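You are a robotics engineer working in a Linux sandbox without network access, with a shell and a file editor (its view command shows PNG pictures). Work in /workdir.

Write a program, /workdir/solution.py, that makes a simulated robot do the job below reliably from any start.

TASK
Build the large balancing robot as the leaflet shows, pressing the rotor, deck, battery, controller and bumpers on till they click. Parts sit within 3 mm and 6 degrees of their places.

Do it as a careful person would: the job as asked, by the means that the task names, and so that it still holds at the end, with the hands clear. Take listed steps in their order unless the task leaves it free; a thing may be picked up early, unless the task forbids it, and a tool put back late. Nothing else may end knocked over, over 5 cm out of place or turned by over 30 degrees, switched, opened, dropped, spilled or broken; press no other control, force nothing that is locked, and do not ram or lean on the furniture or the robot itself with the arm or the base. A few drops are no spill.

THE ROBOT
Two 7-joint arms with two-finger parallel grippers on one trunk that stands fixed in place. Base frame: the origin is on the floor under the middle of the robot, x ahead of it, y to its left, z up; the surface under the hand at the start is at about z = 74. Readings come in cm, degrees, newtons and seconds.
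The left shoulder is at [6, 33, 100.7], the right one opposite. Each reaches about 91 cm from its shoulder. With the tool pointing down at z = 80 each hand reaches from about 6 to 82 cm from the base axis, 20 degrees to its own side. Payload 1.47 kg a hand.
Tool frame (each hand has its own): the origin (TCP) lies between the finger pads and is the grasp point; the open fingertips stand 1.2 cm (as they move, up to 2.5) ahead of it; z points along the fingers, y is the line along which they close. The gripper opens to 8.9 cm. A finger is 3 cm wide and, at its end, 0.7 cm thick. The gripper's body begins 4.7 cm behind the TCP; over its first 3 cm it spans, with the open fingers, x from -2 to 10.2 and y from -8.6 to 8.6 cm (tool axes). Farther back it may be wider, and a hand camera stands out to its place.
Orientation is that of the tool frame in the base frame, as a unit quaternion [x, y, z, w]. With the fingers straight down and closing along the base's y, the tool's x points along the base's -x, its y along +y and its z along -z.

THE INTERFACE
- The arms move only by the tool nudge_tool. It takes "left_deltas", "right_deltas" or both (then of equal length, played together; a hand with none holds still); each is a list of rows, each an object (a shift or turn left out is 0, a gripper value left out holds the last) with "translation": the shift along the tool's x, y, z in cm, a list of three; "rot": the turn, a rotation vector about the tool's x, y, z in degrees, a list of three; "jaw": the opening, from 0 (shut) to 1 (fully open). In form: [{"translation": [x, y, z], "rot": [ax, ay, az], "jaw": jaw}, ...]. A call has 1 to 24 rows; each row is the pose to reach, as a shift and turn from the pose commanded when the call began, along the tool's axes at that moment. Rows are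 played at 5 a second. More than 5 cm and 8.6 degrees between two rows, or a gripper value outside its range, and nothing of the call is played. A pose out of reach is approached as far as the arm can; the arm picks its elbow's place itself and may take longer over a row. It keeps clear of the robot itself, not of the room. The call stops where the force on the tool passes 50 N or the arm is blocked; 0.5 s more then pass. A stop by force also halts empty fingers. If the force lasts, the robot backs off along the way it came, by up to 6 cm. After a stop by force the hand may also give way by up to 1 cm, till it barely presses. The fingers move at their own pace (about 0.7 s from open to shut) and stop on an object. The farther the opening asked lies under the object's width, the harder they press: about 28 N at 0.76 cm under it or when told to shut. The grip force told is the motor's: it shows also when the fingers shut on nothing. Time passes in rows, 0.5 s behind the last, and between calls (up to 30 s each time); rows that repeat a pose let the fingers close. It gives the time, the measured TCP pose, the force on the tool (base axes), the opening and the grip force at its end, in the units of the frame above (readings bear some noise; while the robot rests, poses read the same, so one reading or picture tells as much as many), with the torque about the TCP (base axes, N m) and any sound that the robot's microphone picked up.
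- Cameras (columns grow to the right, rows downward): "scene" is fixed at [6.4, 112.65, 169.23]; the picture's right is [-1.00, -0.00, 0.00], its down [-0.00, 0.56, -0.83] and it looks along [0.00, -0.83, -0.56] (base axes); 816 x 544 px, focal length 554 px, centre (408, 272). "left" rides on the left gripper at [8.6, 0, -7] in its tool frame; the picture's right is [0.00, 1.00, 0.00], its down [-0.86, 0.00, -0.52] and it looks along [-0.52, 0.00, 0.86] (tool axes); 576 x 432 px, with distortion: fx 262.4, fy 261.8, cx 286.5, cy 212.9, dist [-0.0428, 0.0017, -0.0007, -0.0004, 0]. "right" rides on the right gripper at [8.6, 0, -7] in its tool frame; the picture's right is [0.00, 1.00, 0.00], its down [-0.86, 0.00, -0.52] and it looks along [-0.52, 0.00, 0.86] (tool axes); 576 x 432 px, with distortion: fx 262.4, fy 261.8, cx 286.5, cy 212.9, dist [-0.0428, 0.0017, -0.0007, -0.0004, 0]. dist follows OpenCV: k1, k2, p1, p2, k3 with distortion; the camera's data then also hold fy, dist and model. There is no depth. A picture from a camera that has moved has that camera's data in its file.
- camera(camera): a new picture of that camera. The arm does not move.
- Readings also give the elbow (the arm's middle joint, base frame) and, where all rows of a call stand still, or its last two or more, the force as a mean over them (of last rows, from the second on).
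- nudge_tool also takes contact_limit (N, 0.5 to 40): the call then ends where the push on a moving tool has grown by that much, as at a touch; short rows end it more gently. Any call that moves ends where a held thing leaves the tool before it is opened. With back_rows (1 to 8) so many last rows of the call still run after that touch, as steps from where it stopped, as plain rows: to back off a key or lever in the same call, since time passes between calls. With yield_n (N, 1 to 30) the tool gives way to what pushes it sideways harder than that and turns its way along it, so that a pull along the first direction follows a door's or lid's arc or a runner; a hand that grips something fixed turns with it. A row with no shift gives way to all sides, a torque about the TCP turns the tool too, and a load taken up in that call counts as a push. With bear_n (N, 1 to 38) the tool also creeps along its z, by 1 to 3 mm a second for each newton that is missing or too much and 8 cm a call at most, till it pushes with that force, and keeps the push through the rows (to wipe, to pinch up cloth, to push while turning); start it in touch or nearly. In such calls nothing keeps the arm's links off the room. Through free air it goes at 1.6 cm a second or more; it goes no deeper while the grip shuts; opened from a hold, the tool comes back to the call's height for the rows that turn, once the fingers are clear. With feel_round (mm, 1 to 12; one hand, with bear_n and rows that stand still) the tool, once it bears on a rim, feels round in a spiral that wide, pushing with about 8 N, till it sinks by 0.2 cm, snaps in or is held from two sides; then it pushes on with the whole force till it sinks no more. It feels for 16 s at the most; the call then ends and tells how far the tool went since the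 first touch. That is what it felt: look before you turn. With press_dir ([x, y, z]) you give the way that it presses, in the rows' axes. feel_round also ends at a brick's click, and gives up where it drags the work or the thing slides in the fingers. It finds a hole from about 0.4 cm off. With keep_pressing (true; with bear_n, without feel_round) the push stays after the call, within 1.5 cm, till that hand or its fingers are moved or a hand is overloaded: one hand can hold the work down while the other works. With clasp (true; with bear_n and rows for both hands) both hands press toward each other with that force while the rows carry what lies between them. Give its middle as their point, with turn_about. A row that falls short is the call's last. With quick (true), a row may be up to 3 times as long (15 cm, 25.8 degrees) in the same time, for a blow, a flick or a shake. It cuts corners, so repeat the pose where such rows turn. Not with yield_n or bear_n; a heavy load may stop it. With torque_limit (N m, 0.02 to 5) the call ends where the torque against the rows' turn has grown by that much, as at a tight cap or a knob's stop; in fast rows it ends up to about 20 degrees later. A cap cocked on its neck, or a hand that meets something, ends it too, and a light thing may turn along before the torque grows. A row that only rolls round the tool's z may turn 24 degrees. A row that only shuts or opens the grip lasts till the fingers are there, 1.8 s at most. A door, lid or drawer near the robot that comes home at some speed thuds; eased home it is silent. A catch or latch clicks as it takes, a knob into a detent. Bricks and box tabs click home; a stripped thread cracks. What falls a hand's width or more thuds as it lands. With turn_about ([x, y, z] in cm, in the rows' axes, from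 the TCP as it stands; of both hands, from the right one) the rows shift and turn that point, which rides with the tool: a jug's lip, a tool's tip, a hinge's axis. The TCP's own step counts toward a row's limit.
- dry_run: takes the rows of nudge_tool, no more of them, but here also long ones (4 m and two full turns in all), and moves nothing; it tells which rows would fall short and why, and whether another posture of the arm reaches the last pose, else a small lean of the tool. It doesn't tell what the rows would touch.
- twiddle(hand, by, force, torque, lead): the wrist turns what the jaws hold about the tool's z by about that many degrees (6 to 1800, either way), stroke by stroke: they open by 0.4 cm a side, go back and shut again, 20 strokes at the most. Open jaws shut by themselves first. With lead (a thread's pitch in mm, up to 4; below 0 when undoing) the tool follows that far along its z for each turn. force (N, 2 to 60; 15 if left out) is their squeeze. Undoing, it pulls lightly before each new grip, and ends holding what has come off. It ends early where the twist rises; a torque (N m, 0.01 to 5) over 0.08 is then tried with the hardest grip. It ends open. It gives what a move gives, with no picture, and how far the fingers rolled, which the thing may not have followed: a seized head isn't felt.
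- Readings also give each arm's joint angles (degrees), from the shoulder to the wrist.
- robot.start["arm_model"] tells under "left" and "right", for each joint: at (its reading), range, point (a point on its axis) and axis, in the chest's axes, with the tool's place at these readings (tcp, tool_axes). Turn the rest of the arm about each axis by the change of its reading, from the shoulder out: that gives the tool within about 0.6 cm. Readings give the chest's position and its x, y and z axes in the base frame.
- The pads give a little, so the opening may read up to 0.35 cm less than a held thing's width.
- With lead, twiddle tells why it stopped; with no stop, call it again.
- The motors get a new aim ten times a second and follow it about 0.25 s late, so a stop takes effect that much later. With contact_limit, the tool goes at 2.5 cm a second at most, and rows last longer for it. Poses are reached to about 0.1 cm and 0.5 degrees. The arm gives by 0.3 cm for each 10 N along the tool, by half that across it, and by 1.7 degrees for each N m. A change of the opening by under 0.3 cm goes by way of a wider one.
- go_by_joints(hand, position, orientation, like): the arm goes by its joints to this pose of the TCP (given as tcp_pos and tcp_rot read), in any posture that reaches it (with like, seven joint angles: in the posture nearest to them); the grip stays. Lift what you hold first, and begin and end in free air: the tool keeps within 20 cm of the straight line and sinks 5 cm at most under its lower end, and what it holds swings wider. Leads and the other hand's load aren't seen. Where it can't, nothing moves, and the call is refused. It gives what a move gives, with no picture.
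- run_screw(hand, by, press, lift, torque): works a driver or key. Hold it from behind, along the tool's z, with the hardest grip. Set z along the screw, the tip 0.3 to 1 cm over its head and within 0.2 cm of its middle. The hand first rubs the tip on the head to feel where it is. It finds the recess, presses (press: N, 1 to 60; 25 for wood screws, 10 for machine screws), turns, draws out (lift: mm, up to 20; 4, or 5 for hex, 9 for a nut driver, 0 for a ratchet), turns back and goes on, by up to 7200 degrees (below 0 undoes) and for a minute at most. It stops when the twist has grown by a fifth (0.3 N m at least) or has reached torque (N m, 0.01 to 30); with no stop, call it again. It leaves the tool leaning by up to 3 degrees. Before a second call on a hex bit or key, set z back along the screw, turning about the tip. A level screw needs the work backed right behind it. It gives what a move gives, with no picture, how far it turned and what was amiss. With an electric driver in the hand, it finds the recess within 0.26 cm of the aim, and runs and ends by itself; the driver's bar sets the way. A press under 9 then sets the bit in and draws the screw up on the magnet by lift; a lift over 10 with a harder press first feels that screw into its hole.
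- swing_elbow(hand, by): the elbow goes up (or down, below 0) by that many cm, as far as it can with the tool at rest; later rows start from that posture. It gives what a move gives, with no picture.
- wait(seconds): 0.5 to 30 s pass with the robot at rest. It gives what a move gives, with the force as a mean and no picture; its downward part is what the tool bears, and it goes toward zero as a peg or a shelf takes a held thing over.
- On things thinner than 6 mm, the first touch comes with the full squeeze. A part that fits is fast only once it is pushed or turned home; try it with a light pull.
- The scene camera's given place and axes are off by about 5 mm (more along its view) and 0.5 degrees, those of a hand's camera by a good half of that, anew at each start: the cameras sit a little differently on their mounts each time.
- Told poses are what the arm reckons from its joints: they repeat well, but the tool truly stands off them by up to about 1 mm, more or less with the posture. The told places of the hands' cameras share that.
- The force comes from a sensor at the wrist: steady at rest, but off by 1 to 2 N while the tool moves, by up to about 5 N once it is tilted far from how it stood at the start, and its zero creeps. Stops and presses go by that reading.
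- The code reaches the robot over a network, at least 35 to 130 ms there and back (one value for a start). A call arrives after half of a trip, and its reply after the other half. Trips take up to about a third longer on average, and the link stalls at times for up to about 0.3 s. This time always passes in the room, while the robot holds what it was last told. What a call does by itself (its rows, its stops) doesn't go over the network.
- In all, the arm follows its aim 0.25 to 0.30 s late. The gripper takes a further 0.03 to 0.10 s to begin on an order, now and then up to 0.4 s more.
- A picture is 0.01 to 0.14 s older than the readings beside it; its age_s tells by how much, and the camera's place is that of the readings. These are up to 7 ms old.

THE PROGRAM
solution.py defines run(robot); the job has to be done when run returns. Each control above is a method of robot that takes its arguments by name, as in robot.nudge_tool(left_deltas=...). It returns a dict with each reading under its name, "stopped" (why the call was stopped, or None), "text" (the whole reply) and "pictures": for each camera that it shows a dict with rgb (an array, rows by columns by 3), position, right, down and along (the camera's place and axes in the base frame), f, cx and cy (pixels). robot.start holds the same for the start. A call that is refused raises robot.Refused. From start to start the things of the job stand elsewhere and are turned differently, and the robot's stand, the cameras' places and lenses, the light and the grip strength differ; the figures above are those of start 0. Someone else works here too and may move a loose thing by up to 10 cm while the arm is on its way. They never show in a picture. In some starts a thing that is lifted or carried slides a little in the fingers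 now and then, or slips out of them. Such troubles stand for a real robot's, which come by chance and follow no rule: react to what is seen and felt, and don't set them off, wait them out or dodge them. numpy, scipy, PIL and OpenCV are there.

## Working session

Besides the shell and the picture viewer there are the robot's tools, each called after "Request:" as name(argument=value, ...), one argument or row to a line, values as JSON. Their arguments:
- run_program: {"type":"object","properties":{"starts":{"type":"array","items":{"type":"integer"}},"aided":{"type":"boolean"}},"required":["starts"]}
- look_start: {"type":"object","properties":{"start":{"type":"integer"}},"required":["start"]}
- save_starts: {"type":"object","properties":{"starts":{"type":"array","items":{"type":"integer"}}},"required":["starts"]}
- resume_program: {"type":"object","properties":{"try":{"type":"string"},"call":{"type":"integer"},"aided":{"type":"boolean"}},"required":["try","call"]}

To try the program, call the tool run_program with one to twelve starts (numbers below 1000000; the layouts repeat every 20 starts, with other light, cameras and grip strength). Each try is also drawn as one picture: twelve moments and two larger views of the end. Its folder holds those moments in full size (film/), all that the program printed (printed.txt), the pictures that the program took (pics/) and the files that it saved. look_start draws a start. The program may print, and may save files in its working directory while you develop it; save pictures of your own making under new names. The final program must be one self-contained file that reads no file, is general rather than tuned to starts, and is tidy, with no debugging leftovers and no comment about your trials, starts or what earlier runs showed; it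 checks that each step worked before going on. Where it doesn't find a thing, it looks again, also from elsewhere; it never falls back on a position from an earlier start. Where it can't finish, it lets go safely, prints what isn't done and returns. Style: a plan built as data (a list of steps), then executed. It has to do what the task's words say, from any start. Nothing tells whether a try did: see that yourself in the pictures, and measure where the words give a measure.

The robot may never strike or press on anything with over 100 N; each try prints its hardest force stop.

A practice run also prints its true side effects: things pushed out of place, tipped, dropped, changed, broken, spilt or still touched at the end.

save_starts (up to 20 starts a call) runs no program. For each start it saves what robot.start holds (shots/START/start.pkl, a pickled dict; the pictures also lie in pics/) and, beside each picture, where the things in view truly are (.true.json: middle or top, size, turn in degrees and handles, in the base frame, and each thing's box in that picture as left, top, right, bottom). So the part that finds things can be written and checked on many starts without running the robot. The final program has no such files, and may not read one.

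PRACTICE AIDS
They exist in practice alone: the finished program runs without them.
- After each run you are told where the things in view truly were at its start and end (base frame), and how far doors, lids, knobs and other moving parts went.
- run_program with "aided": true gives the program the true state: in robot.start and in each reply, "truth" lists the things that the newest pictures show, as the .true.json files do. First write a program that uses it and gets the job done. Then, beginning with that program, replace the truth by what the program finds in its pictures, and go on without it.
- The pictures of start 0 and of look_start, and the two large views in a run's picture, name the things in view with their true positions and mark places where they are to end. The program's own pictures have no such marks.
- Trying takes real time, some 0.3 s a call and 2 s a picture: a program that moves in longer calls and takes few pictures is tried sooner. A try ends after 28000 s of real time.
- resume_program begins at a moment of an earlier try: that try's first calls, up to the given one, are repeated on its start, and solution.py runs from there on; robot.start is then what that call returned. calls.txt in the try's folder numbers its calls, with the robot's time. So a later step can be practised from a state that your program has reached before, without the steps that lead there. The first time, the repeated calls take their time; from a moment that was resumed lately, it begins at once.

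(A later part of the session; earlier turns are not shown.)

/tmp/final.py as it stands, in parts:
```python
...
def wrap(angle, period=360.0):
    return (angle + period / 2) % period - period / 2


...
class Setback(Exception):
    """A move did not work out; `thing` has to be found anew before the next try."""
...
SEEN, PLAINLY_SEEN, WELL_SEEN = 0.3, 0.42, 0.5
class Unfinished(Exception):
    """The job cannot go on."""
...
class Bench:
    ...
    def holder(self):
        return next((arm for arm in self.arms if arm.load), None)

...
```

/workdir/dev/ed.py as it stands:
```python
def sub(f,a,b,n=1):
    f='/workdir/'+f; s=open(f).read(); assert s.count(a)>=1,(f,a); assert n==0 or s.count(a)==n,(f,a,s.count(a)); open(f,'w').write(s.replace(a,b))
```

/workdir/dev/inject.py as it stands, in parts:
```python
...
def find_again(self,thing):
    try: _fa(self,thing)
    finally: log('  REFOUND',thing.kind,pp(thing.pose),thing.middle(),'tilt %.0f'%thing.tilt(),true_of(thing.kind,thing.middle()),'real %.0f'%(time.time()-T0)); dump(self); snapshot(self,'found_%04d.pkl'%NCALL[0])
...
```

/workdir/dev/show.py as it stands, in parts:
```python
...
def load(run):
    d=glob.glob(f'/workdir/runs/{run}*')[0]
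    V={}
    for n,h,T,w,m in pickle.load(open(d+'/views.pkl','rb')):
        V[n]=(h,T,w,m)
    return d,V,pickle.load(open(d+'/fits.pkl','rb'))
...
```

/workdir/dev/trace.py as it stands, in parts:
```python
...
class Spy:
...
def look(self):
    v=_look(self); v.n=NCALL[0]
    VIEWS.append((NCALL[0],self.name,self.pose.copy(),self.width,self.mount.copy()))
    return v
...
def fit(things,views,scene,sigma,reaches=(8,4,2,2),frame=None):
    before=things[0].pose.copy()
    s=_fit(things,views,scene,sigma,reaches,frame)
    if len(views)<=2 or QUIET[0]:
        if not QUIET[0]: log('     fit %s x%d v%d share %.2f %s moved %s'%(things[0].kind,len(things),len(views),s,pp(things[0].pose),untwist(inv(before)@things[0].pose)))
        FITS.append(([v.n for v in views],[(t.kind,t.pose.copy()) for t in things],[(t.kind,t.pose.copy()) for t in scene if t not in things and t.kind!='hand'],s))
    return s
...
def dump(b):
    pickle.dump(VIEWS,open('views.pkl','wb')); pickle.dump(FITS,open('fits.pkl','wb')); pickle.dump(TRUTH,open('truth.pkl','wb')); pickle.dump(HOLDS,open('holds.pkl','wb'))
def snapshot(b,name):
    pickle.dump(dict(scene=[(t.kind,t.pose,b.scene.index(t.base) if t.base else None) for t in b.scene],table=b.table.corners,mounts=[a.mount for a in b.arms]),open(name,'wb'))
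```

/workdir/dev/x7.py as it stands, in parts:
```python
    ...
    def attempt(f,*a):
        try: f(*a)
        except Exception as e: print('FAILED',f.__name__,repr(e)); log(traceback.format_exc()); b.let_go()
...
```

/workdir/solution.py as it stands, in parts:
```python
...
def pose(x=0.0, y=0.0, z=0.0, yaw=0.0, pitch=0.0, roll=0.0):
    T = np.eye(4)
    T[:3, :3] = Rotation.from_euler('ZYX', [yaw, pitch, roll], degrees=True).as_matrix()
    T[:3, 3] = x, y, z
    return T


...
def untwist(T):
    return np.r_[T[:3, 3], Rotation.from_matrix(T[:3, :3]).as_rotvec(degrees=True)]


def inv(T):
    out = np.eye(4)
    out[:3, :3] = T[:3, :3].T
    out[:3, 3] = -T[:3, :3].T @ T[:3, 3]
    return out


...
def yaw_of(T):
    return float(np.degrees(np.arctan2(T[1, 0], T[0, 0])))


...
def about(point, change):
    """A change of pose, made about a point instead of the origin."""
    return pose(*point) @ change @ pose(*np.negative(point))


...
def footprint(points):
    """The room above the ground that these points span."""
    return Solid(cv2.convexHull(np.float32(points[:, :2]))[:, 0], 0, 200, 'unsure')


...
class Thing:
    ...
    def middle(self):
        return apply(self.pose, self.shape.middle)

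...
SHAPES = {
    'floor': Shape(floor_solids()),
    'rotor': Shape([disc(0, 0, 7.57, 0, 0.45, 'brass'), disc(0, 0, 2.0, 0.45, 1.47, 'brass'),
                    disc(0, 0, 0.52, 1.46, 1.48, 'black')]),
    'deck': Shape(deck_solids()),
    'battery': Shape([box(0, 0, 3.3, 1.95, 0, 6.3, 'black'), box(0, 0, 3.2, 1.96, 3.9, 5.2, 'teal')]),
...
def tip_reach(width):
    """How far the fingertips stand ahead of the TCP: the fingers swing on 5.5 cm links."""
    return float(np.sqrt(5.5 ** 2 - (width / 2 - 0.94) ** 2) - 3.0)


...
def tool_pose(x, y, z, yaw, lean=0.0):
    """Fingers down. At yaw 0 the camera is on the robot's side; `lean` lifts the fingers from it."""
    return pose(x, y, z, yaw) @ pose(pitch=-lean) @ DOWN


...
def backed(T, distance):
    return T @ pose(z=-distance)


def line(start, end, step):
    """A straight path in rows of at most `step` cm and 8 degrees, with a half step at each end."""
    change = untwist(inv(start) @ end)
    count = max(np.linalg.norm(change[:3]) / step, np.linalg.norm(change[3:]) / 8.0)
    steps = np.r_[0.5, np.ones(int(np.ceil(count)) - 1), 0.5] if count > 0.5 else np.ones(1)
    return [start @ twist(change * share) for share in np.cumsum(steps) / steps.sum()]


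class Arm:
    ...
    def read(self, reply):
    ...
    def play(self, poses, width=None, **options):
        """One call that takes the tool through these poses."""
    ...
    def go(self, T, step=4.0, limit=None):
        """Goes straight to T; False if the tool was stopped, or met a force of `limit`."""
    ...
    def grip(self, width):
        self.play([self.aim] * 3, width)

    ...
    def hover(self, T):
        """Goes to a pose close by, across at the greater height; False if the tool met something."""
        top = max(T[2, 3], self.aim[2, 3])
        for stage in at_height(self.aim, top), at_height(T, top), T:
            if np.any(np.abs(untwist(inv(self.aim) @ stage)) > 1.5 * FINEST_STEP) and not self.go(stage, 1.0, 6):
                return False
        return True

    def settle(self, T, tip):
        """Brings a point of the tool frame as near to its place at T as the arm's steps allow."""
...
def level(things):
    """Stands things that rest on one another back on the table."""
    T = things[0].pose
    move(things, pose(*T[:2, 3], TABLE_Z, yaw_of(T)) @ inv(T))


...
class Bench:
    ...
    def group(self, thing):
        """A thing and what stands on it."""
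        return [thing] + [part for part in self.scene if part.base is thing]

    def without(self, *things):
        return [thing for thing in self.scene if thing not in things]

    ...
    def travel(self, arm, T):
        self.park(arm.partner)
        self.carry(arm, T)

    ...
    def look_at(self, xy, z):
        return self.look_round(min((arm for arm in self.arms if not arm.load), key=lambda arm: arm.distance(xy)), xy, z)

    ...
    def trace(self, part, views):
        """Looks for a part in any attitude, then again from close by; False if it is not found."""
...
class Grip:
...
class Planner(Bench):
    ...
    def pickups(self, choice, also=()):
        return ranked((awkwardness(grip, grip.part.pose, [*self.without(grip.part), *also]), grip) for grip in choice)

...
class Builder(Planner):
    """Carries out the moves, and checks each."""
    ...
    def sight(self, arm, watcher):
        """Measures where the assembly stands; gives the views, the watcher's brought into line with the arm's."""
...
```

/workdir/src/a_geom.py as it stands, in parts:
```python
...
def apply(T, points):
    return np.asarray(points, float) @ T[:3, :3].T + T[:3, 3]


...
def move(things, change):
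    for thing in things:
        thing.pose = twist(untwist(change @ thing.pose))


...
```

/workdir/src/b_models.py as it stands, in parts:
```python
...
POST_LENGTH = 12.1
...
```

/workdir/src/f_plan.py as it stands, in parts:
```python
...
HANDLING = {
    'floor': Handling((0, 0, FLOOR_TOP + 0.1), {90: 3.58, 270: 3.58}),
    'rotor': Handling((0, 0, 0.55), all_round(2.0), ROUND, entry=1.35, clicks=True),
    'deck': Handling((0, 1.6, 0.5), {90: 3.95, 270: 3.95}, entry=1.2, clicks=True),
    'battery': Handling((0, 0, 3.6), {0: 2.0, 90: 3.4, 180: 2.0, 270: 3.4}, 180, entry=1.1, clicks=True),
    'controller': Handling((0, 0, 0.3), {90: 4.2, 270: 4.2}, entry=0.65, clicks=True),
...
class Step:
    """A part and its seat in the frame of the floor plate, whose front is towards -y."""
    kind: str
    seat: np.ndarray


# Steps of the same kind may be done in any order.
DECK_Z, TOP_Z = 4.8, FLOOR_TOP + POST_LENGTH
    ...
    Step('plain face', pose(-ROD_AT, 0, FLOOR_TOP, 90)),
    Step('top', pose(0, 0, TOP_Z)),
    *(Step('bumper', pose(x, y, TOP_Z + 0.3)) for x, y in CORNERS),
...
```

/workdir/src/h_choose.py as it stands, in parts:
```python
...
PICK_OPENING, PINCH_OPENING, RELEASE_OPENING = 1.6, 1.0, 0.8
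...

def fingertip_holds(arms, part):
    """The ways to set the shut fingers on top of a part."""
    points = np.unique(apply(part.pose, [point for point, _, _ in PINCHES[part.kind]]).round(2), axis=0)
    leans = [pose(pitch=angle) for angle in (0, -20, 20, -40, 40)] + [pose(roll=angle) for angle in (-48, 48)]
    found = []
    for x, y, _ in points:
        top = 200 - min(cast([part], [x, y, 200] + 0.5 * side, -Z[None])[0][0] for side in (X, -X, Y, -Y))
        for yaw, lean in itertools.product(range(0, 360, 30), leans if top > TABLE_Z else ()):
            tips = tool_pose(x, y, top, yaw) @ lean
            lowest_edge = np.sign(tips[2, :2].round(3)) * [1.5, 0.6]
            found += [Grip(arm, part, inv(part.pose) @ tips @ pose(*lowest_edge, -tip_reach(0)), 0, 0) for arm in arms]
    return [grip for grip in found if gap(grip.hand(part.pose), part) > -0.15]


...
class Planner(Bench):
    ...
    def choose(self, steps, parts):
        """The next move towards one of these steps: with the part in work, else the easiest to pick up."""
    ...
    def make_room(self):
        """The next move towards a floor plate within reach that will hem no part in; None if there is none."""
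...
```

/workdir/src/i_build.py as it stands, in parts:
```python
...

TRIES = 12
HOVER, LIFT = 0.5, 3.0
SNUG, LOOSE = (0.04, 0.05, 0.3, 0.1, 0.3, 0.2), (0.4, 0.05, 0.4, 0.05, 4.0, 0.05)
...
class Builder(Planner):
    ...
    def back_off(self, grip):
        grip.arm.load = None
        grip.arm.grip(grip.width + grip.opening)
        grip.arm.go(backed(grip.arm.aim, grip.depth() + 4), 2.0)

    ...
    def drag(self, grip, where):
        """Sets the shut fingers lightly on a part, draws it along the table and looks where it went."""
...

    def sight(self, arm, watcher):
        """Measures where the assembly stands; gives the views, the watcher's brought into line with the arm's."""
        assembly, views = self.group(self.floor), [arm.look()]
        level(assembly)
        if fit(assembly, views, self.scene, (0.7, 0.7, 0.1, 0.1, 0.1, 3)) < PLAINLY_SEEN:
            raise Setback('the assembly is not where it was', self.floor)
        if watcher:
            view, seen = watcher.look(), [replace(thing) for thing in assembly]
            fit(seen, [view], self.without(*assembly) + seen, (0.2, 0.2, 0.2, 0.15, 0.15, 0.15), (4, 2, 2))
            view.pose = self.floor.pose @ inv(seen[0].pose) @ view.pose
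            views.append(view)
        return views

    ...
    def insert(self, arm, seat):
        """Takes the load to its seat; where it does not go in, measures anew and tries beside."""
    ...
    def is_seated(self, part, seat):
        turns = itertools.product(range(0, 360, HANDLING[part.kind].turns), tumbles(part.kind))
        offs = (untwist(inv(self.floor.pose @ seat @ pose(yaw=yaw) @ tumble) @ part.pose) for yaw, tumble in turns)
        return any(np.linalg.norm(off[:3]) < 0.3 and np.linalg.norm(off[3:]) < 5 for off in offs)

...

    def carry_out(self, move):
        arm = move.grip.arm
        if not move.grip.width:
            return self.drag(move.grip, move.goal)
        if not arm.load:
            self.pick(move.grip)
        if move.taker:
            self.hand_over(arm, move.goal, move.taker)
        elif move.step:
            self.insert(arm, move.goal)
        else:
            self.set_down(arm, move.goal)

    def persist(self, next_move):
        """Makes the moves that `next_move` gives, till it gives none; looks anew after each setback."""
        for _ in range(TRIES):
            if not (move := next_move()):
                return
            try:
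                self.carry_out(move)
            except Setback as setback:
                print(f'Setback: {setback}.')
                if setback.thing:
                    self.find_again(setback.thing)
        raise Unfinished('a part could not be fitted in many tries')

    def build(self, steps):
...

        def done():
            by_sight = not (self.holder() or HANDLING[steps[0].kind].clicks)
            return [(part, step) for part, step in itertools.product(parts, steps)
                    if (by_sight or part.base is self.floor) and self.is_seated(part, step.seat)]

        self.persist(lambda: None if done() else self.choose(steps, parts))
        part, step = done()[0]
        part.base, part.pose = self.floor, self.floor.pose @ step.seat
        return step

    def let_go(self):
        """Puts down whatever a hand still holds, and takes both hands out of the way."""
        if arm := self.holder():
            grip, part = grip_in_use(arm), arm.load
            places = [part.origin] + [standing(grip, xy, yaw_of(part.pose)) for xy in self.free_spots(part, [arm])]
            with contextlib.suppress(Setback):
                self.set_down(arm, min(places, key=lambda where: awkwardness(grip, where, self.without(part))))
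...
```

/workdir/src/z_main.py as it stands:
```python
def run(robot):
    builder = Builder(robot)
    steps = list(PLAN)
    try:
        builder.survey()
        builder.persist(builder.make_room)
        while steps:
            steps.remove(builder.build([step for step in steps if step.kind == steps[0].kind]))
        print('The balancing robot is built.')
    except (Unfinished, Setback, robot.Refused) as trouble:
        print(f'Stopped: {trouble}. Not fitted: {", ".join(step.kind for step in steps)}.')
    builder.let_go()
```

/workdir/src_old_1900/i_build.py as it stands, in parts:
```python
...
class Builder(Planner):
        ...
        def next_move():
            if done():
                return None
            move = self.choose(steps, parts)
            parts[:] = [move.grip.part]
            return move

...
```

Request:
run_program(
  starts=[0,100],
  aided=true,
)

```text
start 0: the program ran to its end; ended at 296 s after 239 calls; force stops 0; side effects: none; picture: runs/028_start0/film.png
truly, at the start (base frame, cm): cube floor plate middle [53.2, 5.8, 81.5], turned -97.0 degrees; slotted post middle [43.0, 18.3, 81.4], turned -90.0 degrees; slotted post middle [47.6, 18.3, 81.4], turned -90.0 degrees; slotted post middle [52.2, 18.3, 81.4], turned -90.0 degrees; slotted post middle [56.8, 18.3, 81.4], turned -90.0 degrees; plain face middle [39.2, 33.2, 81.2], turned -65.0 degrees; plain face middle [44.2, 35.6, 81.2], turned -65.0 degrees; blue drive face middle [48.6, 37.6, 81.2], turned -65.0 degrees; blue drive face middle [53.7, 39.9, 81.2], turned -65.0 degrees; cube top plate middle [51.8, -17.3, 74.9], turned -178.0 degrees; brass rotor middle [35.2, -8.0, 74.7], turned 114.0 degrees; orange deck middle [30.6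, -22.0, 74.8], turned -85.0 degrees; black battery middle [52.5, -41.7, 77.2], turned -174.0 degrees; green controller middle [34.7, -30.5, 75.0], turned -156.0 degrees; round bumper middle [42.4, -29.0, 74.7], turned 125.0 degrees; round bumper middle [67.6, -30.2, 74.7], turned 163.0 degrees
truly, at the end (base frame, cm): cube floor plate middle [53.2, 5.8, 81.5], turned -97.0 degrees; slotted post middle [43.1, 18.2, 81.4], turned -96.0 degrees; slotted post middle [47.7, 18.2, 81.4], turned -90.0 degrees; slotted post middle [52.3, 18.2, 81.4], turned -90.0 degrees; slotted post middle [56.9, 18.3, 81.4], turned -90.0 degrees; plain face middle [39.2, 33.2, 81.2], turned -65.0 degrees; plain face middle [44.2, 35.6, 81.2], turned -65.0 degrees; blue drive face middle [48.6, 37.6, 81.2], turned -65.0 degrees; blue drive face middle [53.7, 39.9, 81.2], turned -65.0 degrees; cube top plate middle [51.8, -17.3, 74.9], turned -178.0 degrees; brass rotor middle [35.2, -8.0, 74.7], turned 114.0 degrees; orange deck middle [30.6, -22.0, 74.8], turned -85.0 degrees; black battery middle [52.5, -41.7, 77.2], turned -174.0 degrees; green controller middle [34.7, -30.5, 75.0], turned -156.0 degrees; round bumper middle [42.4, -29.0, 74.7], turned 125.0 degrees; round bumper middle [67.6, -30.2, 74.7], turned 163.0 degrees
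hard 5 before 5.0 after 5.0 [43.1, 18.2, 81.4] w 1.59 1.65 1.65 grip 28.1 F [-0.2, -0.1, 0.3] [-0.2, -0.1, 0.3] dz 0.04 True
hard -5 before -5.0 after -4.0 [43.0, 18.3, 81.4] w 1.59 1.65 1.65 grip 28.0 F [-0.1, -0.1, 0.1] [-0.1, -0.1, 0.1] dz -0.04 True
hard 9 before 9.0 after 2.0 [43.0, 18.3, 81.4] w 1.59 1.59 1.59 grip 27.7 F [-0.3, 0.1, 0.0] [-0.3, 0.1, 0.0] dz 0.02 True
hard -9 before -9.0 after -6.0 [43.1, 18.2, 81.4] w 1.59 1.65 1.65 grip 28.2 F [-0.1, 0.0, 0.4] [-0.1, 0.0, 0.4] dz 0.00 True
soft 5 before 5.0 after 5.0 [43.1, 18.2, 81.4] w 1.59 1.65 1.65 grip 4.1 F [0.0, 0.0, 0.4] [0.0, 0.0, 0.4] dz 0.01 True
soft -5 before -5.0 after -5.0 [43.1, 18.3, 81.4] w 1.59 1.65 1.65 grip 5.0 F [0.0, 0.1, 0.2] [0.0, 0.1, 0.2] dz -0.03 True
soft 9 before 9.0 after 9.0 [43.0, 18.3, 81.4] w 1.59 1.67 1.67 grip 5.3 F [0.1, -0.2, 0.4] [0.1, -0.2, 0.4] dz 0.01 True
soft -9 before -9.0 after -9.0 [43.1, 18.2, 81.4] w 1.59 1.65 1.65 grip 5.1 F [0.1, -0.1, 0.1] [0.1, -0.1, 0.1] dz 0.01 True
stroke 5 before 5.0 after 0.0 [43.1, 18.3, 81.4] w 1.59 1.65 1.59 grip 4.8 F [0.1, -0.1, 0.2] [0.1, 0.1, 3.2] dz -0.79 True
stroke -5 before -5.0 after 0.0 [43.0, 18.2, 81.4] w 1.59 1.65 1.59 grip 4.4 F [0.1, 0.1, 0.1] [0.2, 0.1, 3.0] dz -0.84 True
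stroke 9 before 9.0 after 6.0 [43.1, 18.3, 81.4] w 1.59 1.67 1.65 grip 5.2 F [0.1, 0.1, 0.2] [-0.3, -0.4, 3.2] dz -0.77 True
stroke -9 before -9.0 after -5.0 [43.0, 18.2, 81.4] w 1.59 1.65 1.65 grip 5.7 F [0.0, 0.1, 0.2] [-0.7, 1.1, 4.7] dz -0.69 True
stroke2 5 before 5.0 after 1.0 [43.1, 18.3, 81.4] w 1.59 1.65 1.59 grip 10.0 F [0.1, 0.0, 0.1] [-1.3, 0.4, 6.6] dz -0.61 True
stroke2 -5 before -5.0 after 0.0 [43.1, 18.2, 81.4] w 1.59 1.65 1.59 grip 8.5 F [0.1, -0.1, 0.3] [-0.6, -0.1, 4.9] dz -0.60 True
stroke2 9 before 9.0 after 7.0 [43.1, 18.3, 81.4] w 1.59 1.65 1.65 grip 10.6 F [0.1, 0.0, 0.3] [-1.7, -0.4, 7.2] dz -0.51 True
stroke2 -9 before -9.0 after -6.0 [43.1, 18.2, 81.4] w 1.59 1.65 1.65 grip 10.1 F [0.0, -0.1, 0.4] [-1.3, 1.3, 7.0] dz -0.68 True

start 100: the program ran to its end; ended at 282 s after 238 calls; force stops 0; side effects: none; picture: runs/028_start100/film.png
truly, at the start (base frame, cm): cube floor plate middle [53.2, 5.8, 81.5], turned -97.0 degrees; slotted post middle [43.0, 18.3, 81.4], turned -90.0 degrees; slotted post middle [47.6, 18.3, 81.4], turned -90.0 degrees; slotted post middle [52.2, 18.3, 81.4], turned -90.0 degrees; slotted post middle [56.8, 18.3, 81.4], turned -90.0 degrees; plain face middle [39.2, 33.2, 81.2], turned -65.0 degrees; plain face middle [44.2, 35.6, 81.2], turned -65.0 degrees; blue drive face middle [48.6, 37.6, 81.2], turned -65.0 degrees; blue drive face middle [53.7, 39.9, 81.2], turned -65.0 degrees; cube top plate middle [51.8, -17.3, 74.9], turned -178.0 degrees; brass rotor middle [35.2, -8.0, 74.7], turned 114.0 degrees; orange deck middle [30.6, -22.0, 74.8], turned -85.0 degrees; black battery middle [52.5, -41.7, 77.2], turned -174.0 degrees; green controller middle [34.7, -30.5, 75.0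], turned -156.0 degrees; round bumper middle [42.4, -29.0, 74.7], turned 125.0 degrees; round bumper middle [67.6, -30.2, 74.7], turned 163.0 degrees
truly, at the end (base frame, cm): cube floor plate middle [53.2, 5.8, 81.5], turned -97.0 degrees; slotted post middle [43.1, 18.2, 81.4], turned -95.0 degrees; slotted post middle [47.7, 18.2, 81.4], turned -90.0 degrees; slotted post middle [52.3, 18.2, 81.4], turned -90.0 degrees; slotted post middle [56.9, 18.2, 81.4], turned -90.0 degrees; plain face middle [39.2, 33.2, 81.2], turned -65.0 degrees; plain face middle [44.2, 35.6, 81.2], turned -65.0 degrees; blue drive face middle [48.6, 37.6, 81.2], turned -65.0 degrees; blue drive face middle [53.7, 39.9, 81.2], turned -65.0 degrees; cube top plate middle [51.8, -17.3, 74.9], turned -178.0 degrees; brass rotor middle [35.2, -8.0, 74.7], turned 114.0 degrees; orange deck middle [30.6, -22.0, 74.8], turned -85.0 degrees; black battery middle [52.5, -41.7, 77.2], turned -174.0 degrees; green controller middle [34.7, -30.5, 75.0], turned -156.0 degrees; round bumper middle [42.4, -29.0, 74.7], turned 125.0 degrees; round bumper middle [67.6, -30.2, 74.7], turned 163.0 degrees
hard 5 before 5.0 after 5.0 [43.0, 18.2, 81.4] w 1.6 1.65 1.65 grip 27.7 F [-0.1, 0.1, 0.2] [-0.1, 0.1, 0.2] dz -0.02 True
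hard -5 before -5.0 after -5.0 [43.1, 18.3, 81.4] w 1.6 1.65 1.65 grip 27.6 F [-0.4, 0.0, 0.6] [-0.4, 0.0, 0.6] dz -0.02 True
hard 9 before 9.0 after 6.0 [43.1, 18.3, 81.4] w 1.6 1.65 1.65 grip 28.0 F [-0.5, 0.1, 0.7] [-0.5, 0.1, 0.7] dz -0.02 True
hard -9 before -9.0 after -7.0 [43.1, 18.2, 81.4] w 1.6 1.65 1.65 grip 27.7 F [-0.6, 0.5, 0.9] [-0.6, 0.5, 0.9] dz 0.00 True
soft 5 before 5.0 after 5.0 [43.0, 18.3, 81.4] w 1.6 1.65 1.65 grip 4.5 F [-0.2, 0.0, 0.6] [-0.2, 0.0, 0.6] dz 0.00 True
soft -5 before -5.0 after -5.0 [43.0, 18.2, 81.4] w 1.6 1.65 1.65 grip 5.3 F [-0.3, 0.3, 0.4] [-0.3, 0.3, 0.4] dz -0.02 True
soft 9 before 9.0 after 9.0 [43.0, 18.2, 81.4] w 1.6 1.68 1.68 grip 5.4 F [0.0, 0.0, 0.7] [0.0, 0.0, 0.7] dz -0.03 True
soft -9 before -9.0 after -9.0 [43.1, 18.3, 81.4] w 1.6 1.68 1.68 grip 4.8 F [-0.1, 0.1, 0.4] [-0.1, 0.1, 0.4] dz -0.03 True
stroke 5 before 5.0 after 1.0 [43.1, 18.3, 81.4] w 1.6 1.65 1.6 grip 4.5 F [-0.2, 0.2, 0.6] [-0.2, 0.9, 4.2] dz -0.77 True
stroke -5 before -5.0 after -1.0 [43.0, 18.2, 81.4] w 1.6 1.65 1.6 grip 5.1 F [0.0, 0.4, 0.6] [-0.1, 0.2, 3.8] dz -0.75 True
stroke 9 before 10.0 after 8.0 [43.1, 18.3, 81.4] w 1.6 1.65 1.65 grip 5.1 F [0.0, 0.2, 0.3] [-0.4, -0.1, 4.3] dz -0.75 True
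stroke -9 before -9.0 after -3.0 [43.0, 18.2, 81.4] w 1.6 1.68 1.65 grip 4.9 F [-0.3, 0.1, 0.5] [-0.5, 0.7, 4.0] dz -0.76 True
stroke2 5 before 4.0 after 1.0 [43.1, 18.3, 81.4] w 1.6 1.65 1.6 grip 7.9 F [-0.2, 0.1, 0.4] [-0.3, 0.6, 6.6] dz -0.61 True
stroke2 -5 before -6.0 after -1.0 [43.0, 18.2, 81.4] w 1.6 1.65 1.6 grip 8.1 F [-0.3, 0.0, 0.4] [-0.7, 0.1, 5.7] dz -0.71 True
stroke2 9 before 9.0 after 8.0 [43.1, 18.2, 81.4] w 1.6 1.68 1.65 grip 8.4 F [-0.1, 0.0, 0.2] [-1.1, -0.2, 6.2] dz -0.62 True
stroke2 -9 before -9.0 after -5.0 [43.1, 18.2, 81.4] w 1.6 1.65 1.65 grip 8.0 F [-0.1, -0.2, 0.4] [-0.4, 1.4, 6.7] dz -0.61 True
```

```bash
cd /workdir; ls runs/027_start30/scene_0[23]*; grep -n "== MOVE top" -B8 runs/027_start30/trace.txt | cut -c1-130; sed -n 303,310p runs/027_start30/calls.txt | cut -c1-150;  ls runs/027_start32/scene_0[3]*;  grep -n "== MOVE top" -B3 runs/027_start32/trace.txt | cut -c1-130
```

```text
runs/027_start30/scene_0200.pkl
runs/027_start30/scene_0226.pkl
runs/027_start30/scene_0253.pkl
runs/027_start30/scene_0280.pkl
runs/027_start30/scene_0307.pkl
runs/027_start30/scene_0328.pkl
runs/027_start30/scene_0348.pkl
runs/027_start30/scene_0366.pkl
runs/027_start30/scene_0384.pkl
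426-  #303 l t=618 n=14 [0.01 0.   1.2 ] {'lim': 4} -> [43.18, 23.32, 86.44] F [0.2, 0.1, 0.0] w 0.25 CONTACT row 10
427-  #304 l t=619 n=3 [0. 0. 0.] jaw 1.1 -> [43.18, 23.32, 86.44] F [0.2, 0.0, -0.3] w 1.07
428-  #305 l t=621 n=5 [-0.   -0.   -7.58] -> [43.22, 23.35, 94.05] F [0.3, 0.3, -0.3] w 1.07
429-  #306 l look
430-     fit floor x13 v1 share 0.67 (44.16 16.87 73.82 | -81.19 -0.03 0.06) moved [-0.02  0.   -0.18  0.06 -0.03  0.01]
431-  #307 r look
432-     fit floor x13 v1 share 0.83 (44.25 16.96 73.89 | -81.03 -0.12 0.16) moved [-0.07  0.1   0.07  0.11 -0.1   0.16]
433-     fit plain face x1 v2 share 0.53 (43.20 23.43 75.47 | -171.65 0.25 -0.74) moved [-0.06 -0.12  0.08 -0.76  0.19 -0.45]
434:== MOVE top left from (47.13 -4.94 73.97 | -123.02 -0.00 0.01) grip (0.00 0.00 2.91 | 60.00 0.00 180.00) w 2.5 seat (0.00 0.00
303 617.7 s nudge_tool
304 619.3 s nudge_tool
305 620.9 s nudge_tool
306 620.9 s camera
307 622.2 s camera
308 626.6 s go_by_joints
309 628.2 s go_by_joints
310 629.6 s nudge_tool
runs/027_start32/scene_0323.pkl
runs/027_start32/scene_0349.pkl
runs/027_start32/scene_0372.pkl
runs/027_start32/scene_0392.pkl
480-  #349 r look
481-     fit floor x13 v1 share 0.80 (54.50 8.50 73.87 | -42.37 0.22 -0.17) moved [ 0.19  0.05 -0.01 -0.1   0.03 -0.15]
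482-     fit plain face x1 v2 share 0.78 (49.56 12.98 75.49 | 47.81 -0.07 0.12) moved [ 0.05 -0.02  0.01 -0.07 -0.14  0.03]
483:== MOVE top right from (67.40 -15.28 74.01 | -98.26 0.01 0.00) grip (0.00 0.00 2.91 | 90.00 0.00 180.00) w 2.5 seat (0.00 0.00
```

```bash
cd /workdir; cat > dev/mkres.py <<'EOF'
# mkres.py RUN scene_pkl body.py : solution.py for resume_program, with the scene embedded
import sys,pickle,glob,numpy as np
d=pickle.load(open(f'/workdir/runs/{sys.argv[1]}/{sys.argv[2]}','rb'))
s=''.join(open(f).read() for f in sorted(glob.glob('/workdir/src/[a-z]_*.py')))+open('/workdir/dev/trace.py').read()+open('/workdir/dev/x4.py').read()
s+='\nSTATE=%r\n'%dict(scene=[(k,T.tolist(),i) for k,T,i in d['scene']],table=d['table'].tolist(),mounts=[m.tolist() for m in d['mounts']])
s+='''
def restore(robot):
    rb=Spy(robot)
    if 'left_tcp_pos' not in rb.start: rb.start=robot.wait(seconds=0.5)
    b=Builder(rb); b.scene=[Thing(k,SHAPES[k],np.array(T)) for k,T,_ in STATE['scene']]; b.table=footprint(np.array(STATE['table']))
    for t,(_,_,i) in zip(b.scene,STATE['scene']): t.base=None if i is None else b.scene[i]
    b.floor=b.scene[0]
    for a,m in zip(b.arms,STATE['mounts']): a.mount=np.array(m); a.table=b.table
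    snapshot(b,'scene.pkl')
    return rb,b
'''
open('/workdir/solution.py','w').write(s+open(sys.argv[3]).read())
EOF
cat > dev/x10.py <<'EOF'
def run(robot):
    rb,b=restore(robot); posts=[t for t in b.scene if t.kind=='post']; wrap=lambda a,p:(a+p/2)%p-p/2
    def true():
        L=TRUTH[-1][1]; o=[]
        for p in posts:
            x=[x for x in L if x['name']=='slotted post' and np.linalg.norm(x['centre']-p.middle())<1]
            o.append(wrap(x[0]['yaw']-yaw_of(b.floor.pose),90) if x else np.nan)
        return np.array(o)
    def measure():
        views=b.look_at(b.floor.pose[:2,3],99)
        fit(b.group(b.floor),views,b.scene,(0.7,0.7,0.1,0.1,0.1,3)); o=[]
        for p in posts:
            tr=replace(p); sh=fit([tr],views,b.without(p)+[tr],(0.1,0.1,0.1,0.3,0.3,10),(3,2,2),pose(*p.middle()))
            o.append(wrap(yaw_of(tr.pose)-yaw_of(b.floor.pose),90))
        level(b.group(b.floor)); snapshot(b,'scene_%04d.pkl'%NCALL[0]); dump(b)
        print('views',[v.n for v in views],'measured',np.array(o),'true',true())
    def strip(p):
        return b.pickups([Grip(a,p,backed(tool_pose(0,0,10.9,yaw)@pose(x=s),tip_reach(1.6)),1.6,1.0) for a in b.arms for yaw in (0,90,180,270) for s in (-1.88,1.88)
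            if np.linalg.norm((p.pose@tool_pose(0,0,0,yaw)@pose(x=s))[:2,3]-b.floor.pose[:2,3])>9.3])[0][1]
    def enter(g):
        arm,p=g.arm,g.part; T=p.pose@g.tool
        b.travel(arm,backed(T,4)); arm.grip(2.6); arm.go(backed(T,4)); b.sight(arm,None); T=p.pose@g.tool
        arm.hover(backed(T,2)); arm.settle(backed(T,2),(0,0,0)); return arm,arm.go(arm.aim@pose(z=2),0.3,4)
    def leave(arm):
        arm.grip(2.6); arm.go(backed(arm.aim,4)); arm.look()
    def F(arm): return (np.array(LAST[0][arm.name+'_ft_force'])@arm.pose[:3,:3])
    measure()
    for rnd,(angles,mode) in enumerate([((5,-4,-6,3),'plain'),((-5,6,3,-6),'yield'),((7,0,-3,5),'yield')]):
        for p,a in zip(posts,angles):
            arm,ok=enter(strip(p)); arm.grip(0); arm.go(about(p.middle(),pose(yaw=a))@arm.aim); leave(arm)
        measure()
        for k,p in enumerate(posts):
            g=strip(p); arm,ok=enter(g); y0=true()[k]; F0=F(arm); P0=arm.pose
            arm.grip(1.38); w0=arm.width; F1=F(arm)-F0
            rows=line(arm.aim,arm.aim@pose(z=1.2),0.2)
            if mode=='plain': arm.play(rows)
            else: arm.play(rows,yield_n=1.0); arm.aim=arm.pose
            w1=arm.width; F2=F(arm)-F0; dP=untwist(inv(P0)@arm.pose); leave(arm)
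            print(mode,arm.name,ok,'before %.1f after %.1f'%(y0,true()[k]),'w',w0,w1,'F',F1,F2,'moved',dP)
        measure()
EOF
python dev/mkres.py 027_start30 scene_0307.pkl dev/x10.py; python -c "import ast;ast.parse(open('/workdir/solution.py').read())"
```

```text
(no output)
```

Request:
resume_program(
  try="027_start30",
  call=305,
  aided=true,
)

```text
start 30: the program ran to its end; ended at 1132 s after 355 calls; force stops 0; side effects: none; picture: runs/029_start30/film.png
truly, at the start (base frame, cm): cube floor plate middle [44.3, 16.8, 81.5], turned -81.0 degrees; slotted post middle [31.2, 35.8, 81.4], turned -90.0 degrees; slotted post middle [35.8, 35.8, 81.4], turned -90.0 degrees; slotted post middle [40.4, 35.7, 81.4], turned -90.0 degrees; slotted post middle [44.9, 35.7, 81.4], turned -90.0 degrees; plain face middle [34.7, 51.2, 81.2], turned -100.0 degrees; plain face middle [40.2, 50.2, 81.2], turned -100.0 degrees; blue drive face middle [44.9, 49.3, 81.2], turned -100.0 degrees; blue drive face middle [50.5, 48.3, 81.2], turned -100.0 degrees; cube top plate middle [47.1, -4.9, 74.9], turned 57.0 degrees; brass rotor middle [26.5, 1.8, 74.7], turned 15.0 degrees; orange deck middle [27.7, -14.7, 74.8], turned -81.0 degrees; black battery middle [49.6, -19.4, 77.2], turned 122.0 degrees; round bumper middle [44.0, -25.9, 74.7], turned 153.0 degrees; round bumper middle [50.8, -34.4, 74.7], turned 176.0 degrees; round bumper middle [57.8, -30.5, 74.7], turned -66.0 degrees
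truly, at the end (base frame, cm): cube floor plate middle [44.2, 16.9, 81.5], turned -81.0 degrees; slotted post middle [49.7, 24.3, 81.6], turned -172.0 degrees; slotted post middle [36.8, 22.4, 81.6], turned -172.0 degrees; slotted post middle [51.6, 11.5, 81.7], turned -172.0 degrees; slotted post middle [38.7, 9.6, 81.6], turned -172.0 degrees; plain face middle [37.8, 15.9, 81.6], turned 98.0 degrees; plain face middle [43.2, 23.4, 81.6], turned -172.0 degrees; blue drive face middle [49.9, 17.8, 81.6], turned -82.0 degrees; blue drive face middle [45.1, 11.2, 81.6], turned -172.0 degrees; cube top plate middle [47.1, -4.9, 74.9], turned 57.0 degrees; brass rotor middle [44.2, 17.0, 77.4], turned 76.0 degrees; orange deck middle [44.2, 16.9, 79.6], turned -81.0 degrees; black battery middle [46.1, 17.2, 82.5], turned -81.0 degrees; green controller middle [42.3, 16.7, 80.4], turned -81.0 degrees; round bumper middle [44.0, -25.9, 74.7], turned 153.0 degrees; round bumper middle [50.8, -34.4, 74.7], turned 176.0 degrees
views [4, 6, 8, 10] measured [-1.1  -0.05 -0.42 -4.6 ] true [-0.78 -0.78 -0.78 -4.78]
views [58, 60, 62, 64] measured [ 3.41 -4.7  -5.65  1.35] true [ 3.26 -4.74 -5.74  1.26]
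plain left True before 3.3 after -0.7 w 1.6 1.6 F [ 0.02 -0.1  -0.2 ] [ 0.01 -0.7  -3.3 ] moved [ 0.11 -0.01  0.92 -0.12  0.11 -0.  ]
plain left True before -4.5 after -0.5 w 1.65 1.6 F [ 0.11 -0.08 -0.1 ] [-0.19 -1.46 -3.49] moved [-0.02  0.02  1.03  0.09 -0.07  0.16]
plain left True before -5.5 after -1.5 w 1.65 1.6 F [ 0.24 -0.27 -0.7 ] [-0.28 -0.74 -3.81] moved [ 0.08 -0.    0.96 -0.46 -0.03  0.11]
plain left True before 1.3 after 0.3 w 1.6 1.6 F [ 0.31 -0.05 -0.2 ] [ 0.48  0.37 -3.2 ] moved [ 0.07 -0.04  1.08  0.16  0.01  0.  ]
views [119, 121, 123, 125] measured [ 0.08 -0.15 -1.77  0.34] true [-0.6 -0.6 -1.6  0.4]
views [172, 174, 176, 178] measured [-5.6   5.21  1.15 -4.98] true [-4.8  5.2  1.2 -5.8]
yield left True before -4.0 after -3.0 w 1.65 1.6 F [ 0.  -0.  -0.2] [ 0.02 -0.12 -3.2 ] moved [ 0.06 -0.    1.02 -0.11 -0.01  0.12]
yield left True before 5.2 after 0.2 w 1.6 1.6 F [-0.07 -0.21 -0.5 ] [-0.51  0.1  -3.6 ] moved [ 0.01 -0.01  0.93  0.22  0.26  0.16]
yield left True before 0.2 after 0.2 w 1.6 1.6 F [ 0.2   0.03 -0.3 ] [ 0.17  0.33 -3.2 ] moved [ 0.07 -0.01  1.   -0.12  0.11 -0.  ]
yield left True before -5.4 after -0.4 w 1.6 1.6 F [0.14 0.42 0.1 ] [-0.14 -0.33 -3.3 ] moved [0.02 0.03 1.04 0.07 0.09 0.  ]
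views [231, 233, 235, 237] measured [-4.32 -0.16  0.57 -0.75] true [-3.68  0.32  0.32 -0.68]
views [286, 288, 290, 292] measured [ 3.26  0.4  -2.5   4.15] true [ 3.63  0.63 -2.37  5.63]
yield left True before 3.7 after -0.3 w 1.6 1.6 F [-0.01 -0.61  0.1 ] [ 0.16 -0.41 -3.19] moved [ 0.05 -0.03  0.98  0.55  0.27 -0.  ]
yield left True before 0.9 after -0.1 w 1.6 1.6 F [ 0.08  0.11 -0.1 ] [-0.19  0.04 -3.6 ] moved [-0.03  0.02  1.02  0.23  0.26  0.07]
yield left True before -2.1 after -0.1 w 1.6 1.6 F [-0.13  0.18 -0.1 ] [-0.05 -0.41 -3.4 ] moved [ 0.07  0.03  0.95 -0.12  0.11  0.  ]
yield left True before 5.6 after -0.4 w 1.65 1.6 F [ 0.27  0.24 -0.1 ] [ 0.18  0.24 -3.  ] moved [ 0.05 -0.02  0.95 -0.32 -0.02 -0.  ]
views [349, 351, 353, 355] measured [ 0.32 -0.36  0.1  -0.27] true [-0.47 -0.47 -0.47 -0.47]
```

```bash
cd /workdir
python - <<'EOF'
import sys; sys.path.insert(0,'dev')
from ed import sub
sub('src/f_plan.py','''    kind: str
    seat: np.ndarray
''','''    kind: str
    seat: np.ndarray
    covers_posts: bool = False
''')
sub('src/f_plan.py',"Step('top', pose(0, 0, TOP_Z)),","Step('top', pose(0, 0, TOP_Z), covers_posts=True),")
sub('src/h_choose.py','''def fingertip_holds(arms, part):''','''def strip_grips(arms, post):
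    """The grips on a seated post that take only its outer strip, and so pass the faces in its slots."""
    outward = np.sign(apply(inv(post.pose), post.base.middle())[:2]) * -1.88
    found = []
    for arm, (yaw, width) in itertools.product(arms, HANDLING[post.kind].widths.items()):
        tips = tool_pose(*outward * np.abs(pose(yaw=yaw)[:2, 0]), POST_LENGTH - 1.2, yaw)
        found.append(Grip(arm, post, backed(tips, tip_reach(width)), width, PINCH_OPENING))
    return found


def fingertip_holds(arms, part):''')
sub('src/i_build.py','''TRIES = 12
''','''TRIES, MOST_SKEW = 12, 3.0
''')
sub('src/i_build.py','''    def sight(self, arm, watcher):
        """Measures where the assembly stands; gives the views, the watcher's brought into line with the arm's."""
        assembly, views = self.group(self.floor), [arm.look()]
        level(assembly)
        if fit(assembly, views, self.scene, (0.7, 0.7, 0.1, 0.1, 0.1, 3)) < PLAINLY_SEEN:
            raise Setback('the assembly is not where it was', self.floor)
        if watcher:
''','''    def measure_assembly(self, views):
        assembly = self.group(self.floor)
        level(assembly)
        if fit(assembly, views, self.scene, (0.7, 0.7, 0.1, 0.1, 0.1, 3)) < PLAINLY_SEEN:
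            raise Setback('the assembly is not where it was', self.floor)

    def sight(self, arm, watcher):
        """Measures where the assembly stands; gives the views, the watcher's brought into line with the arm's."""
        assembly, views = self.group(self.floor), [arm.look()]
        self.measure_assembly(views)
        if watcher:
''')
sub('src/i_build.py','''    def carry_out(self, move):
        arm = move.grip.arm
        if not move.grip.width:
            return self.drag(move.grip, move.goal)
        if not arm.load:
''','''    def skew(self, post, views):
        """How far a seated post is turned on its rod."""
        seen, sigma = replace(post), (0.1, 0.1, 0.1, 0.3, 0.3, 10)
        fit([seen], views, self.without(post) + [seen], sigma, (3, 2, 2), pose(*post.middle()))
        return abs(untwist(inv(post.pose) @ seen.pose)[5])

    def stroke(self, grip):
        """Pinches a seated post lightly and slides the pads down it, which turns it square to them."""
        arm, post = grip.arm, grip.part
        self.travel(arm, backed(post.pose @ grip.tool, 4))
        arm.grip(grip.width + grip.opening)
        arm.hover(backed(post.pose @ grip.tool, 4))
        self.sight(arm, None)
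        above = backed(post.pose @ grip.tool, 2)
        arm.hover(above)
        arm.settle(above, (0, 0, 0))
        if arm.go(backed(arm.aim, -2), 0.3, 4):
            arm.grip(grip.width - 0.22)
            arm.go(backed(arm.aim, -1.2), 0.2, 15)
        self.back_off(grip)

    def square_posts(self):
        """Strokes the posts that the faces have turned on their rods; True if it saw none such."""
        views = self.look_at(self.floor.pose[:2, 3], 99)
        self.measure_assembly(views)
        skewed = [part for part in self.scene if part.kind == 'post' and self.skew(part, views) > MOST_SKEW]
        level(self.group(self.floor))
        for post in skewed:
            for _, grip in self.pickups(strip_grips(self.arms, post))[:1]:
                self.stroke(grip)
        return not skewed

    def carry_out(self, move):
        arm = move.grip.arm
        if not move.grip.width:
            return self.drag(move.grip, move.goal)
        if not arm.load:
''')
sub('src/i_build.py','''    def persist(self, next_move):
        """Makes the moves that `next_move` gives, till it gives none; looks anew after each setback."""
        for _ in range(TRIES):
            if not (move := next_move()):
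                return
            try:
                self.carry_out(move)
            except Setback as setback:
                print(f'Setback: {setback}.')
                if setback.thing:
                    self.find_again(setback.thing)
        raise Unfinished('a part could not be fitted in many tries')
''','''    def persist(self, attempt, tries=TRIES):
        """Repeats an attempt till it finds its aim met, and looks anew after each setback; False if it never does."""
        missing = []
        for _ in range(tries):
            try:
                while missing:
                    self.find_again(missing[-1])
                    missing.pop()
                if attempt():
                    return True
            except Setback as setback:
                print(f'Setback: {setback}.')
                missing += [setback.thing] if setback.thing else []
        return False

    def prepare(self):
        """Makes one move towards a table with room to build; True if none is needed."""
        if move := self.make_room():
            self.carry_out(move)
        return not move
''')
sub('src/i_build.py','''        def done():
            by_sight = not (self.holder() or HANDLING[steps[0].kind].clicks)
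            return [(part, step) for part, step in itertools.product(parts, steps)
                    if (by_sight or part.base is self.floor) and self.is_seated(part, step.seat)]

        self.persist(lambda: None if done() else self.choose(steps, parts))
        part, step = done()[0]
''','''        def done():
            by_sight = not (self.holder() or HANDLING[steps[0].kind].clicks)
            return [(part, step) for part, step in itertools.product(parts, steps)
                    if (by_sight or part.base is self.floor) and self.is_seated(part, step.seat)]

        def advance():
            if not done():
                self.carry_out(self.choose(steps, parts))
            return done()

        if steps[0].covers_posts and not self.persist(self.square_posts, 5):
            print('A post may not stand square on its rod.')
        if not self.persist(advance):
            raise Unfinished(f'a {steps[0].kind} could not be fitted in many tries')
        part, step = done()[0]
''')
sub('src/z_main.py','''        builder.persist(builder.make_room)
''','''        if not builder.persist(builder.prepare):
            raise Unfinished('no room could be made to build in')
''')
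EOF
cat dev/inject.py dev/inject2.py; cat dev/mock.py
```

```text
# ================= dev fault injection
LAYOUTS={0:[43.6,-15.4,100.5],1:[45.5,-8.7,100.8],2:[43.9,-14.6,99.6],3:[40.9,-21.7,108.5],4:[45.0,-10.9,100.9],5:[44.3,-13.6,102.7],6:[46.2,-2.0,107.6],7:[44.9,-11.4,101.7],8:[43.6,-15.5,102.2],9:[43.4,-16.0,99.2],10:[38.4,-7.5,109.1],11:[41.7,-20.0,104.5],12:[43.1,-16.9,105.8],13:[44.3,-23.8,99.4],14:[44.1,-14.0,106.3],15:[49.0,-10.7,102.5],16:[38.4,-7.7,107.4],17:[42.4,-18.7,104.2],18:[46.0,-4.8,102.0],19:[46.3,0.6,99.0]}
ARMED=[None]
def drop(b,arm):
    log('** DROP',arm.load.kind,'from',pp(arm.load.pose))
    k={arm.name+'_deltas':[{'translation':[0,0,0],'jaw':min(1,(arm.width+0.7)/8.88)}]*4}; arm.robot.nudge_tool(**k)
    k={arm.name+'_deltas':[{'translation':[0,0,0],'jaw':0}]*3}; arm.note(arm.robot.nudge_tool(**k),arm.aim)
_carry=Builder.carry
def carry(self,arm,T):
    if arm.load and ARMED[0]:
        (mode,val),ARMED[0]=ARMED[0],None
        if mode=='lift': arm.go(raised(arm.pose,val))
        else:
            M=T.copy(); M[:2,3]=arm.way(T)[int(29*val)]
            if not arm.reaches(at_height(M,self.passing_height(arm,M))): M[:3,:3]=arm.pose[:3,:3]
            _carry(self,arm,M)
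        drop(self,arm)
    _carry(self,arm,T)
Builder.carry=carry
def true_of(kind,point):
    L=[x for n,LL in TRUTH[-8:] for x in LL if KIND.get(x['name'])==kind]
    if L:
        x=min(L,key=lambda x:np.linalg.norm(x['centre']-point)); return 'TRUE %s tilt %s yaw %s off %.2f'%(x['centre'],x['tilt'],x['yaw'],np.linalg.norm(x['centre']-point))
_fa=Builder.find_again
def find_again(self,thing):
    try: _fa(self,thing)
    finally: log('  REFOUND',thing.kind,pp(thing.pose),thing.middle(),'tilt %.0f'%thing.tilt(),true_of(thing.kind,thing.middle()),'real %.0f'%(time.time()-T0)); dump(self); snapshot(self,'found_%04d.pkl'%NCALL[0])
Builder.find_again=find_again
def _run(robot):
    import traceback
    s=min(LAYOUTS,key=lambda s:np.linalg.norm(np.subtract(LAYOUTS[s],robot.start['right_tcp_pos']))); log('layout',s)
    b=Builder(robot); steps=list(PLAN); b.survey(); b.persist(b.make_room)
    for kind,fault in SCEN[s]:
        ARMED[0]=fault; log('==== STEP',kind,fault)
        try: steps.remove(b.build([q for q in steps if q.kind==kind])); print(kind,fault,'done')
        except Exception as e:
            print(kind,fault,'FAILED',repr(e)); log(traceback.format_exc())
            ARMED[0]=None; b.let_go()
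            for t in b.scene:
                if t.kind==kind and t.origin is not None and t.base is None: t.kind='lost '+kind
    b.let_go()

def _run(robot):
    import traceback
    rnd=np.random.default_rng(SEED+int(abs(robot.start['pictures']['scene']['rgb'][::50,::50].sum())))
    b=Builder(robot); steps=list(PLAN); b.survey(); b.persist(b.make_room); skip=set()
    for kind in [q.kind for q in PLAN]:
        if kind in skip: continue
        fault=None if rnd.random()>CHANCE.get(kind,0) else ('lift',round(rnd.uniform(0,10),1)) if rnd.random()<0.3 else ('carry',round(rnd.uniform(0.05,0.95),2))
        ARMED[0]=fault; log('==== STEP',kind,fault)
        try:
            steps.remove(b.build([q for q in steps if q.kind==kind]))
            if fault: print(kind,fault,'done')
        except Exception as e:
            print(kind,fault,'FAILED',repr(e)); log(traceback.format_exc())
            ARMED[0]=None; b.let_go()
            lost=[t for t in b.scene if t.kind==kind and t.origin is not None and t.base is None]
            for t in lost: t.kind='lost '+kind; HANDLING[t.kind]=HANDLING[kind]
            skip|={'deck':{'battery','controller'},'post':{'drive face','plain face'},'top':{'bumper'}}.get(kind,set())
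    b.let_go()
# smoke test: a kinematic mock robot with no physics; pictures are blank and fits are stubbed
from t7 import *
class Mock:
    class Refused(Exception): pass
    def __init__(s,start): s.start=start; s.T={h:Arm(s,h).pose for h in('left','right')}; s.w={'left':8.88,'right':8.88}; s.n=0
    def reply(s,stopped=None,text=''):
        s.n+=1; r=dict(stopped=stopped,text=text)
        for h,T in s.T.items(): r[h+'_tcp_pos']=T[:3,3].tolist(); r[h+'_tcp_rot']=Rotation.from_matrix(T[:3,:3]).as_quat().tolist(); r[h+'_width']=s.w[h]
        return r
    def camera(s,camera):
        C=s.T[camera]@CAMERA_MOUNT; p=dict(s.start['pictures'][camera]); p.update(right=C[:3,0],down=C[:3,1],along=C[:3,2]); return dict(pictures={camera:p})
    def go_by_joints(s,hand,position,orientation,like):
        T=np.eye(4); T[:3,:3]=Rotation.from_quat(orientation).as_matrix(); T[:3,3]=position; s.T[hand]=T; return s.reply()
    def nudge_tool(s,left_deltas=None,right_deltas=None,**k):
        h='left' if left_deltas else 'right'; rows=left_deltas or right_deltas; assert len(rows)<=24; r=rows[-1]
        s.T[h]=s.T[h]@twist(np.r_[r['translation'],r['rot']])
        if 'jaw' in r: s.w[h]=r['jaw']*8.88 or s.expect
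        a=s.b.arms[h=='left']
        if a.load and s.seat is not None and 'contact_limit' in k:
            d=(s.b.floor.pose@s.seat)[2,3]-(s.T[h]@a.hold)[2,3]
            if d>0: s.T[h]=raised(s.T[h],d); return s.reply('contact','heard: snap')
        if a.load and 'contact_limit' in k:
            d=74-replace(a.load,pose=s.T[h]@a.hold).lowest()
            if d>0: s.T[h]=raised(s.T[h],d); return s.reply('contact')
        return s.reply()
import dv
G=Builder.pick.__globals__
G['fit']=lambda *a,**k:0.95
for st in map(int,sys.argv[1:]):
    b0=bench(st); m=Mock(b0.arms[0].robot.start); b=Builder(m); b.scene,b.table,b.floor=b0.scene,b0.table,b0.floor; m.b=b; m.seat=None
    co=Builder.close_on; ins=Builder.insert
    def close_on(grip,where): m.expect=grip.width; return co(b,grip,where)
    def insert(arm,seat): m.seat=seat; ins(b,arm,seat); m.seat=None
    b.close_on=close_on; b.insert=insert
    if st==5:
        t=[t for t in b.scene if t.kind=='battery'][0]; t.pose=resting(t.shape,t.pose@pose(roll=90))
    b.persist(b.make_room); steps=list(PLAN)
    while steps: steps.remove(b.build([q for q in steps if q.kind==steps[0].kind]))
    b.let_go(); print(st,'calls',m.n)
```

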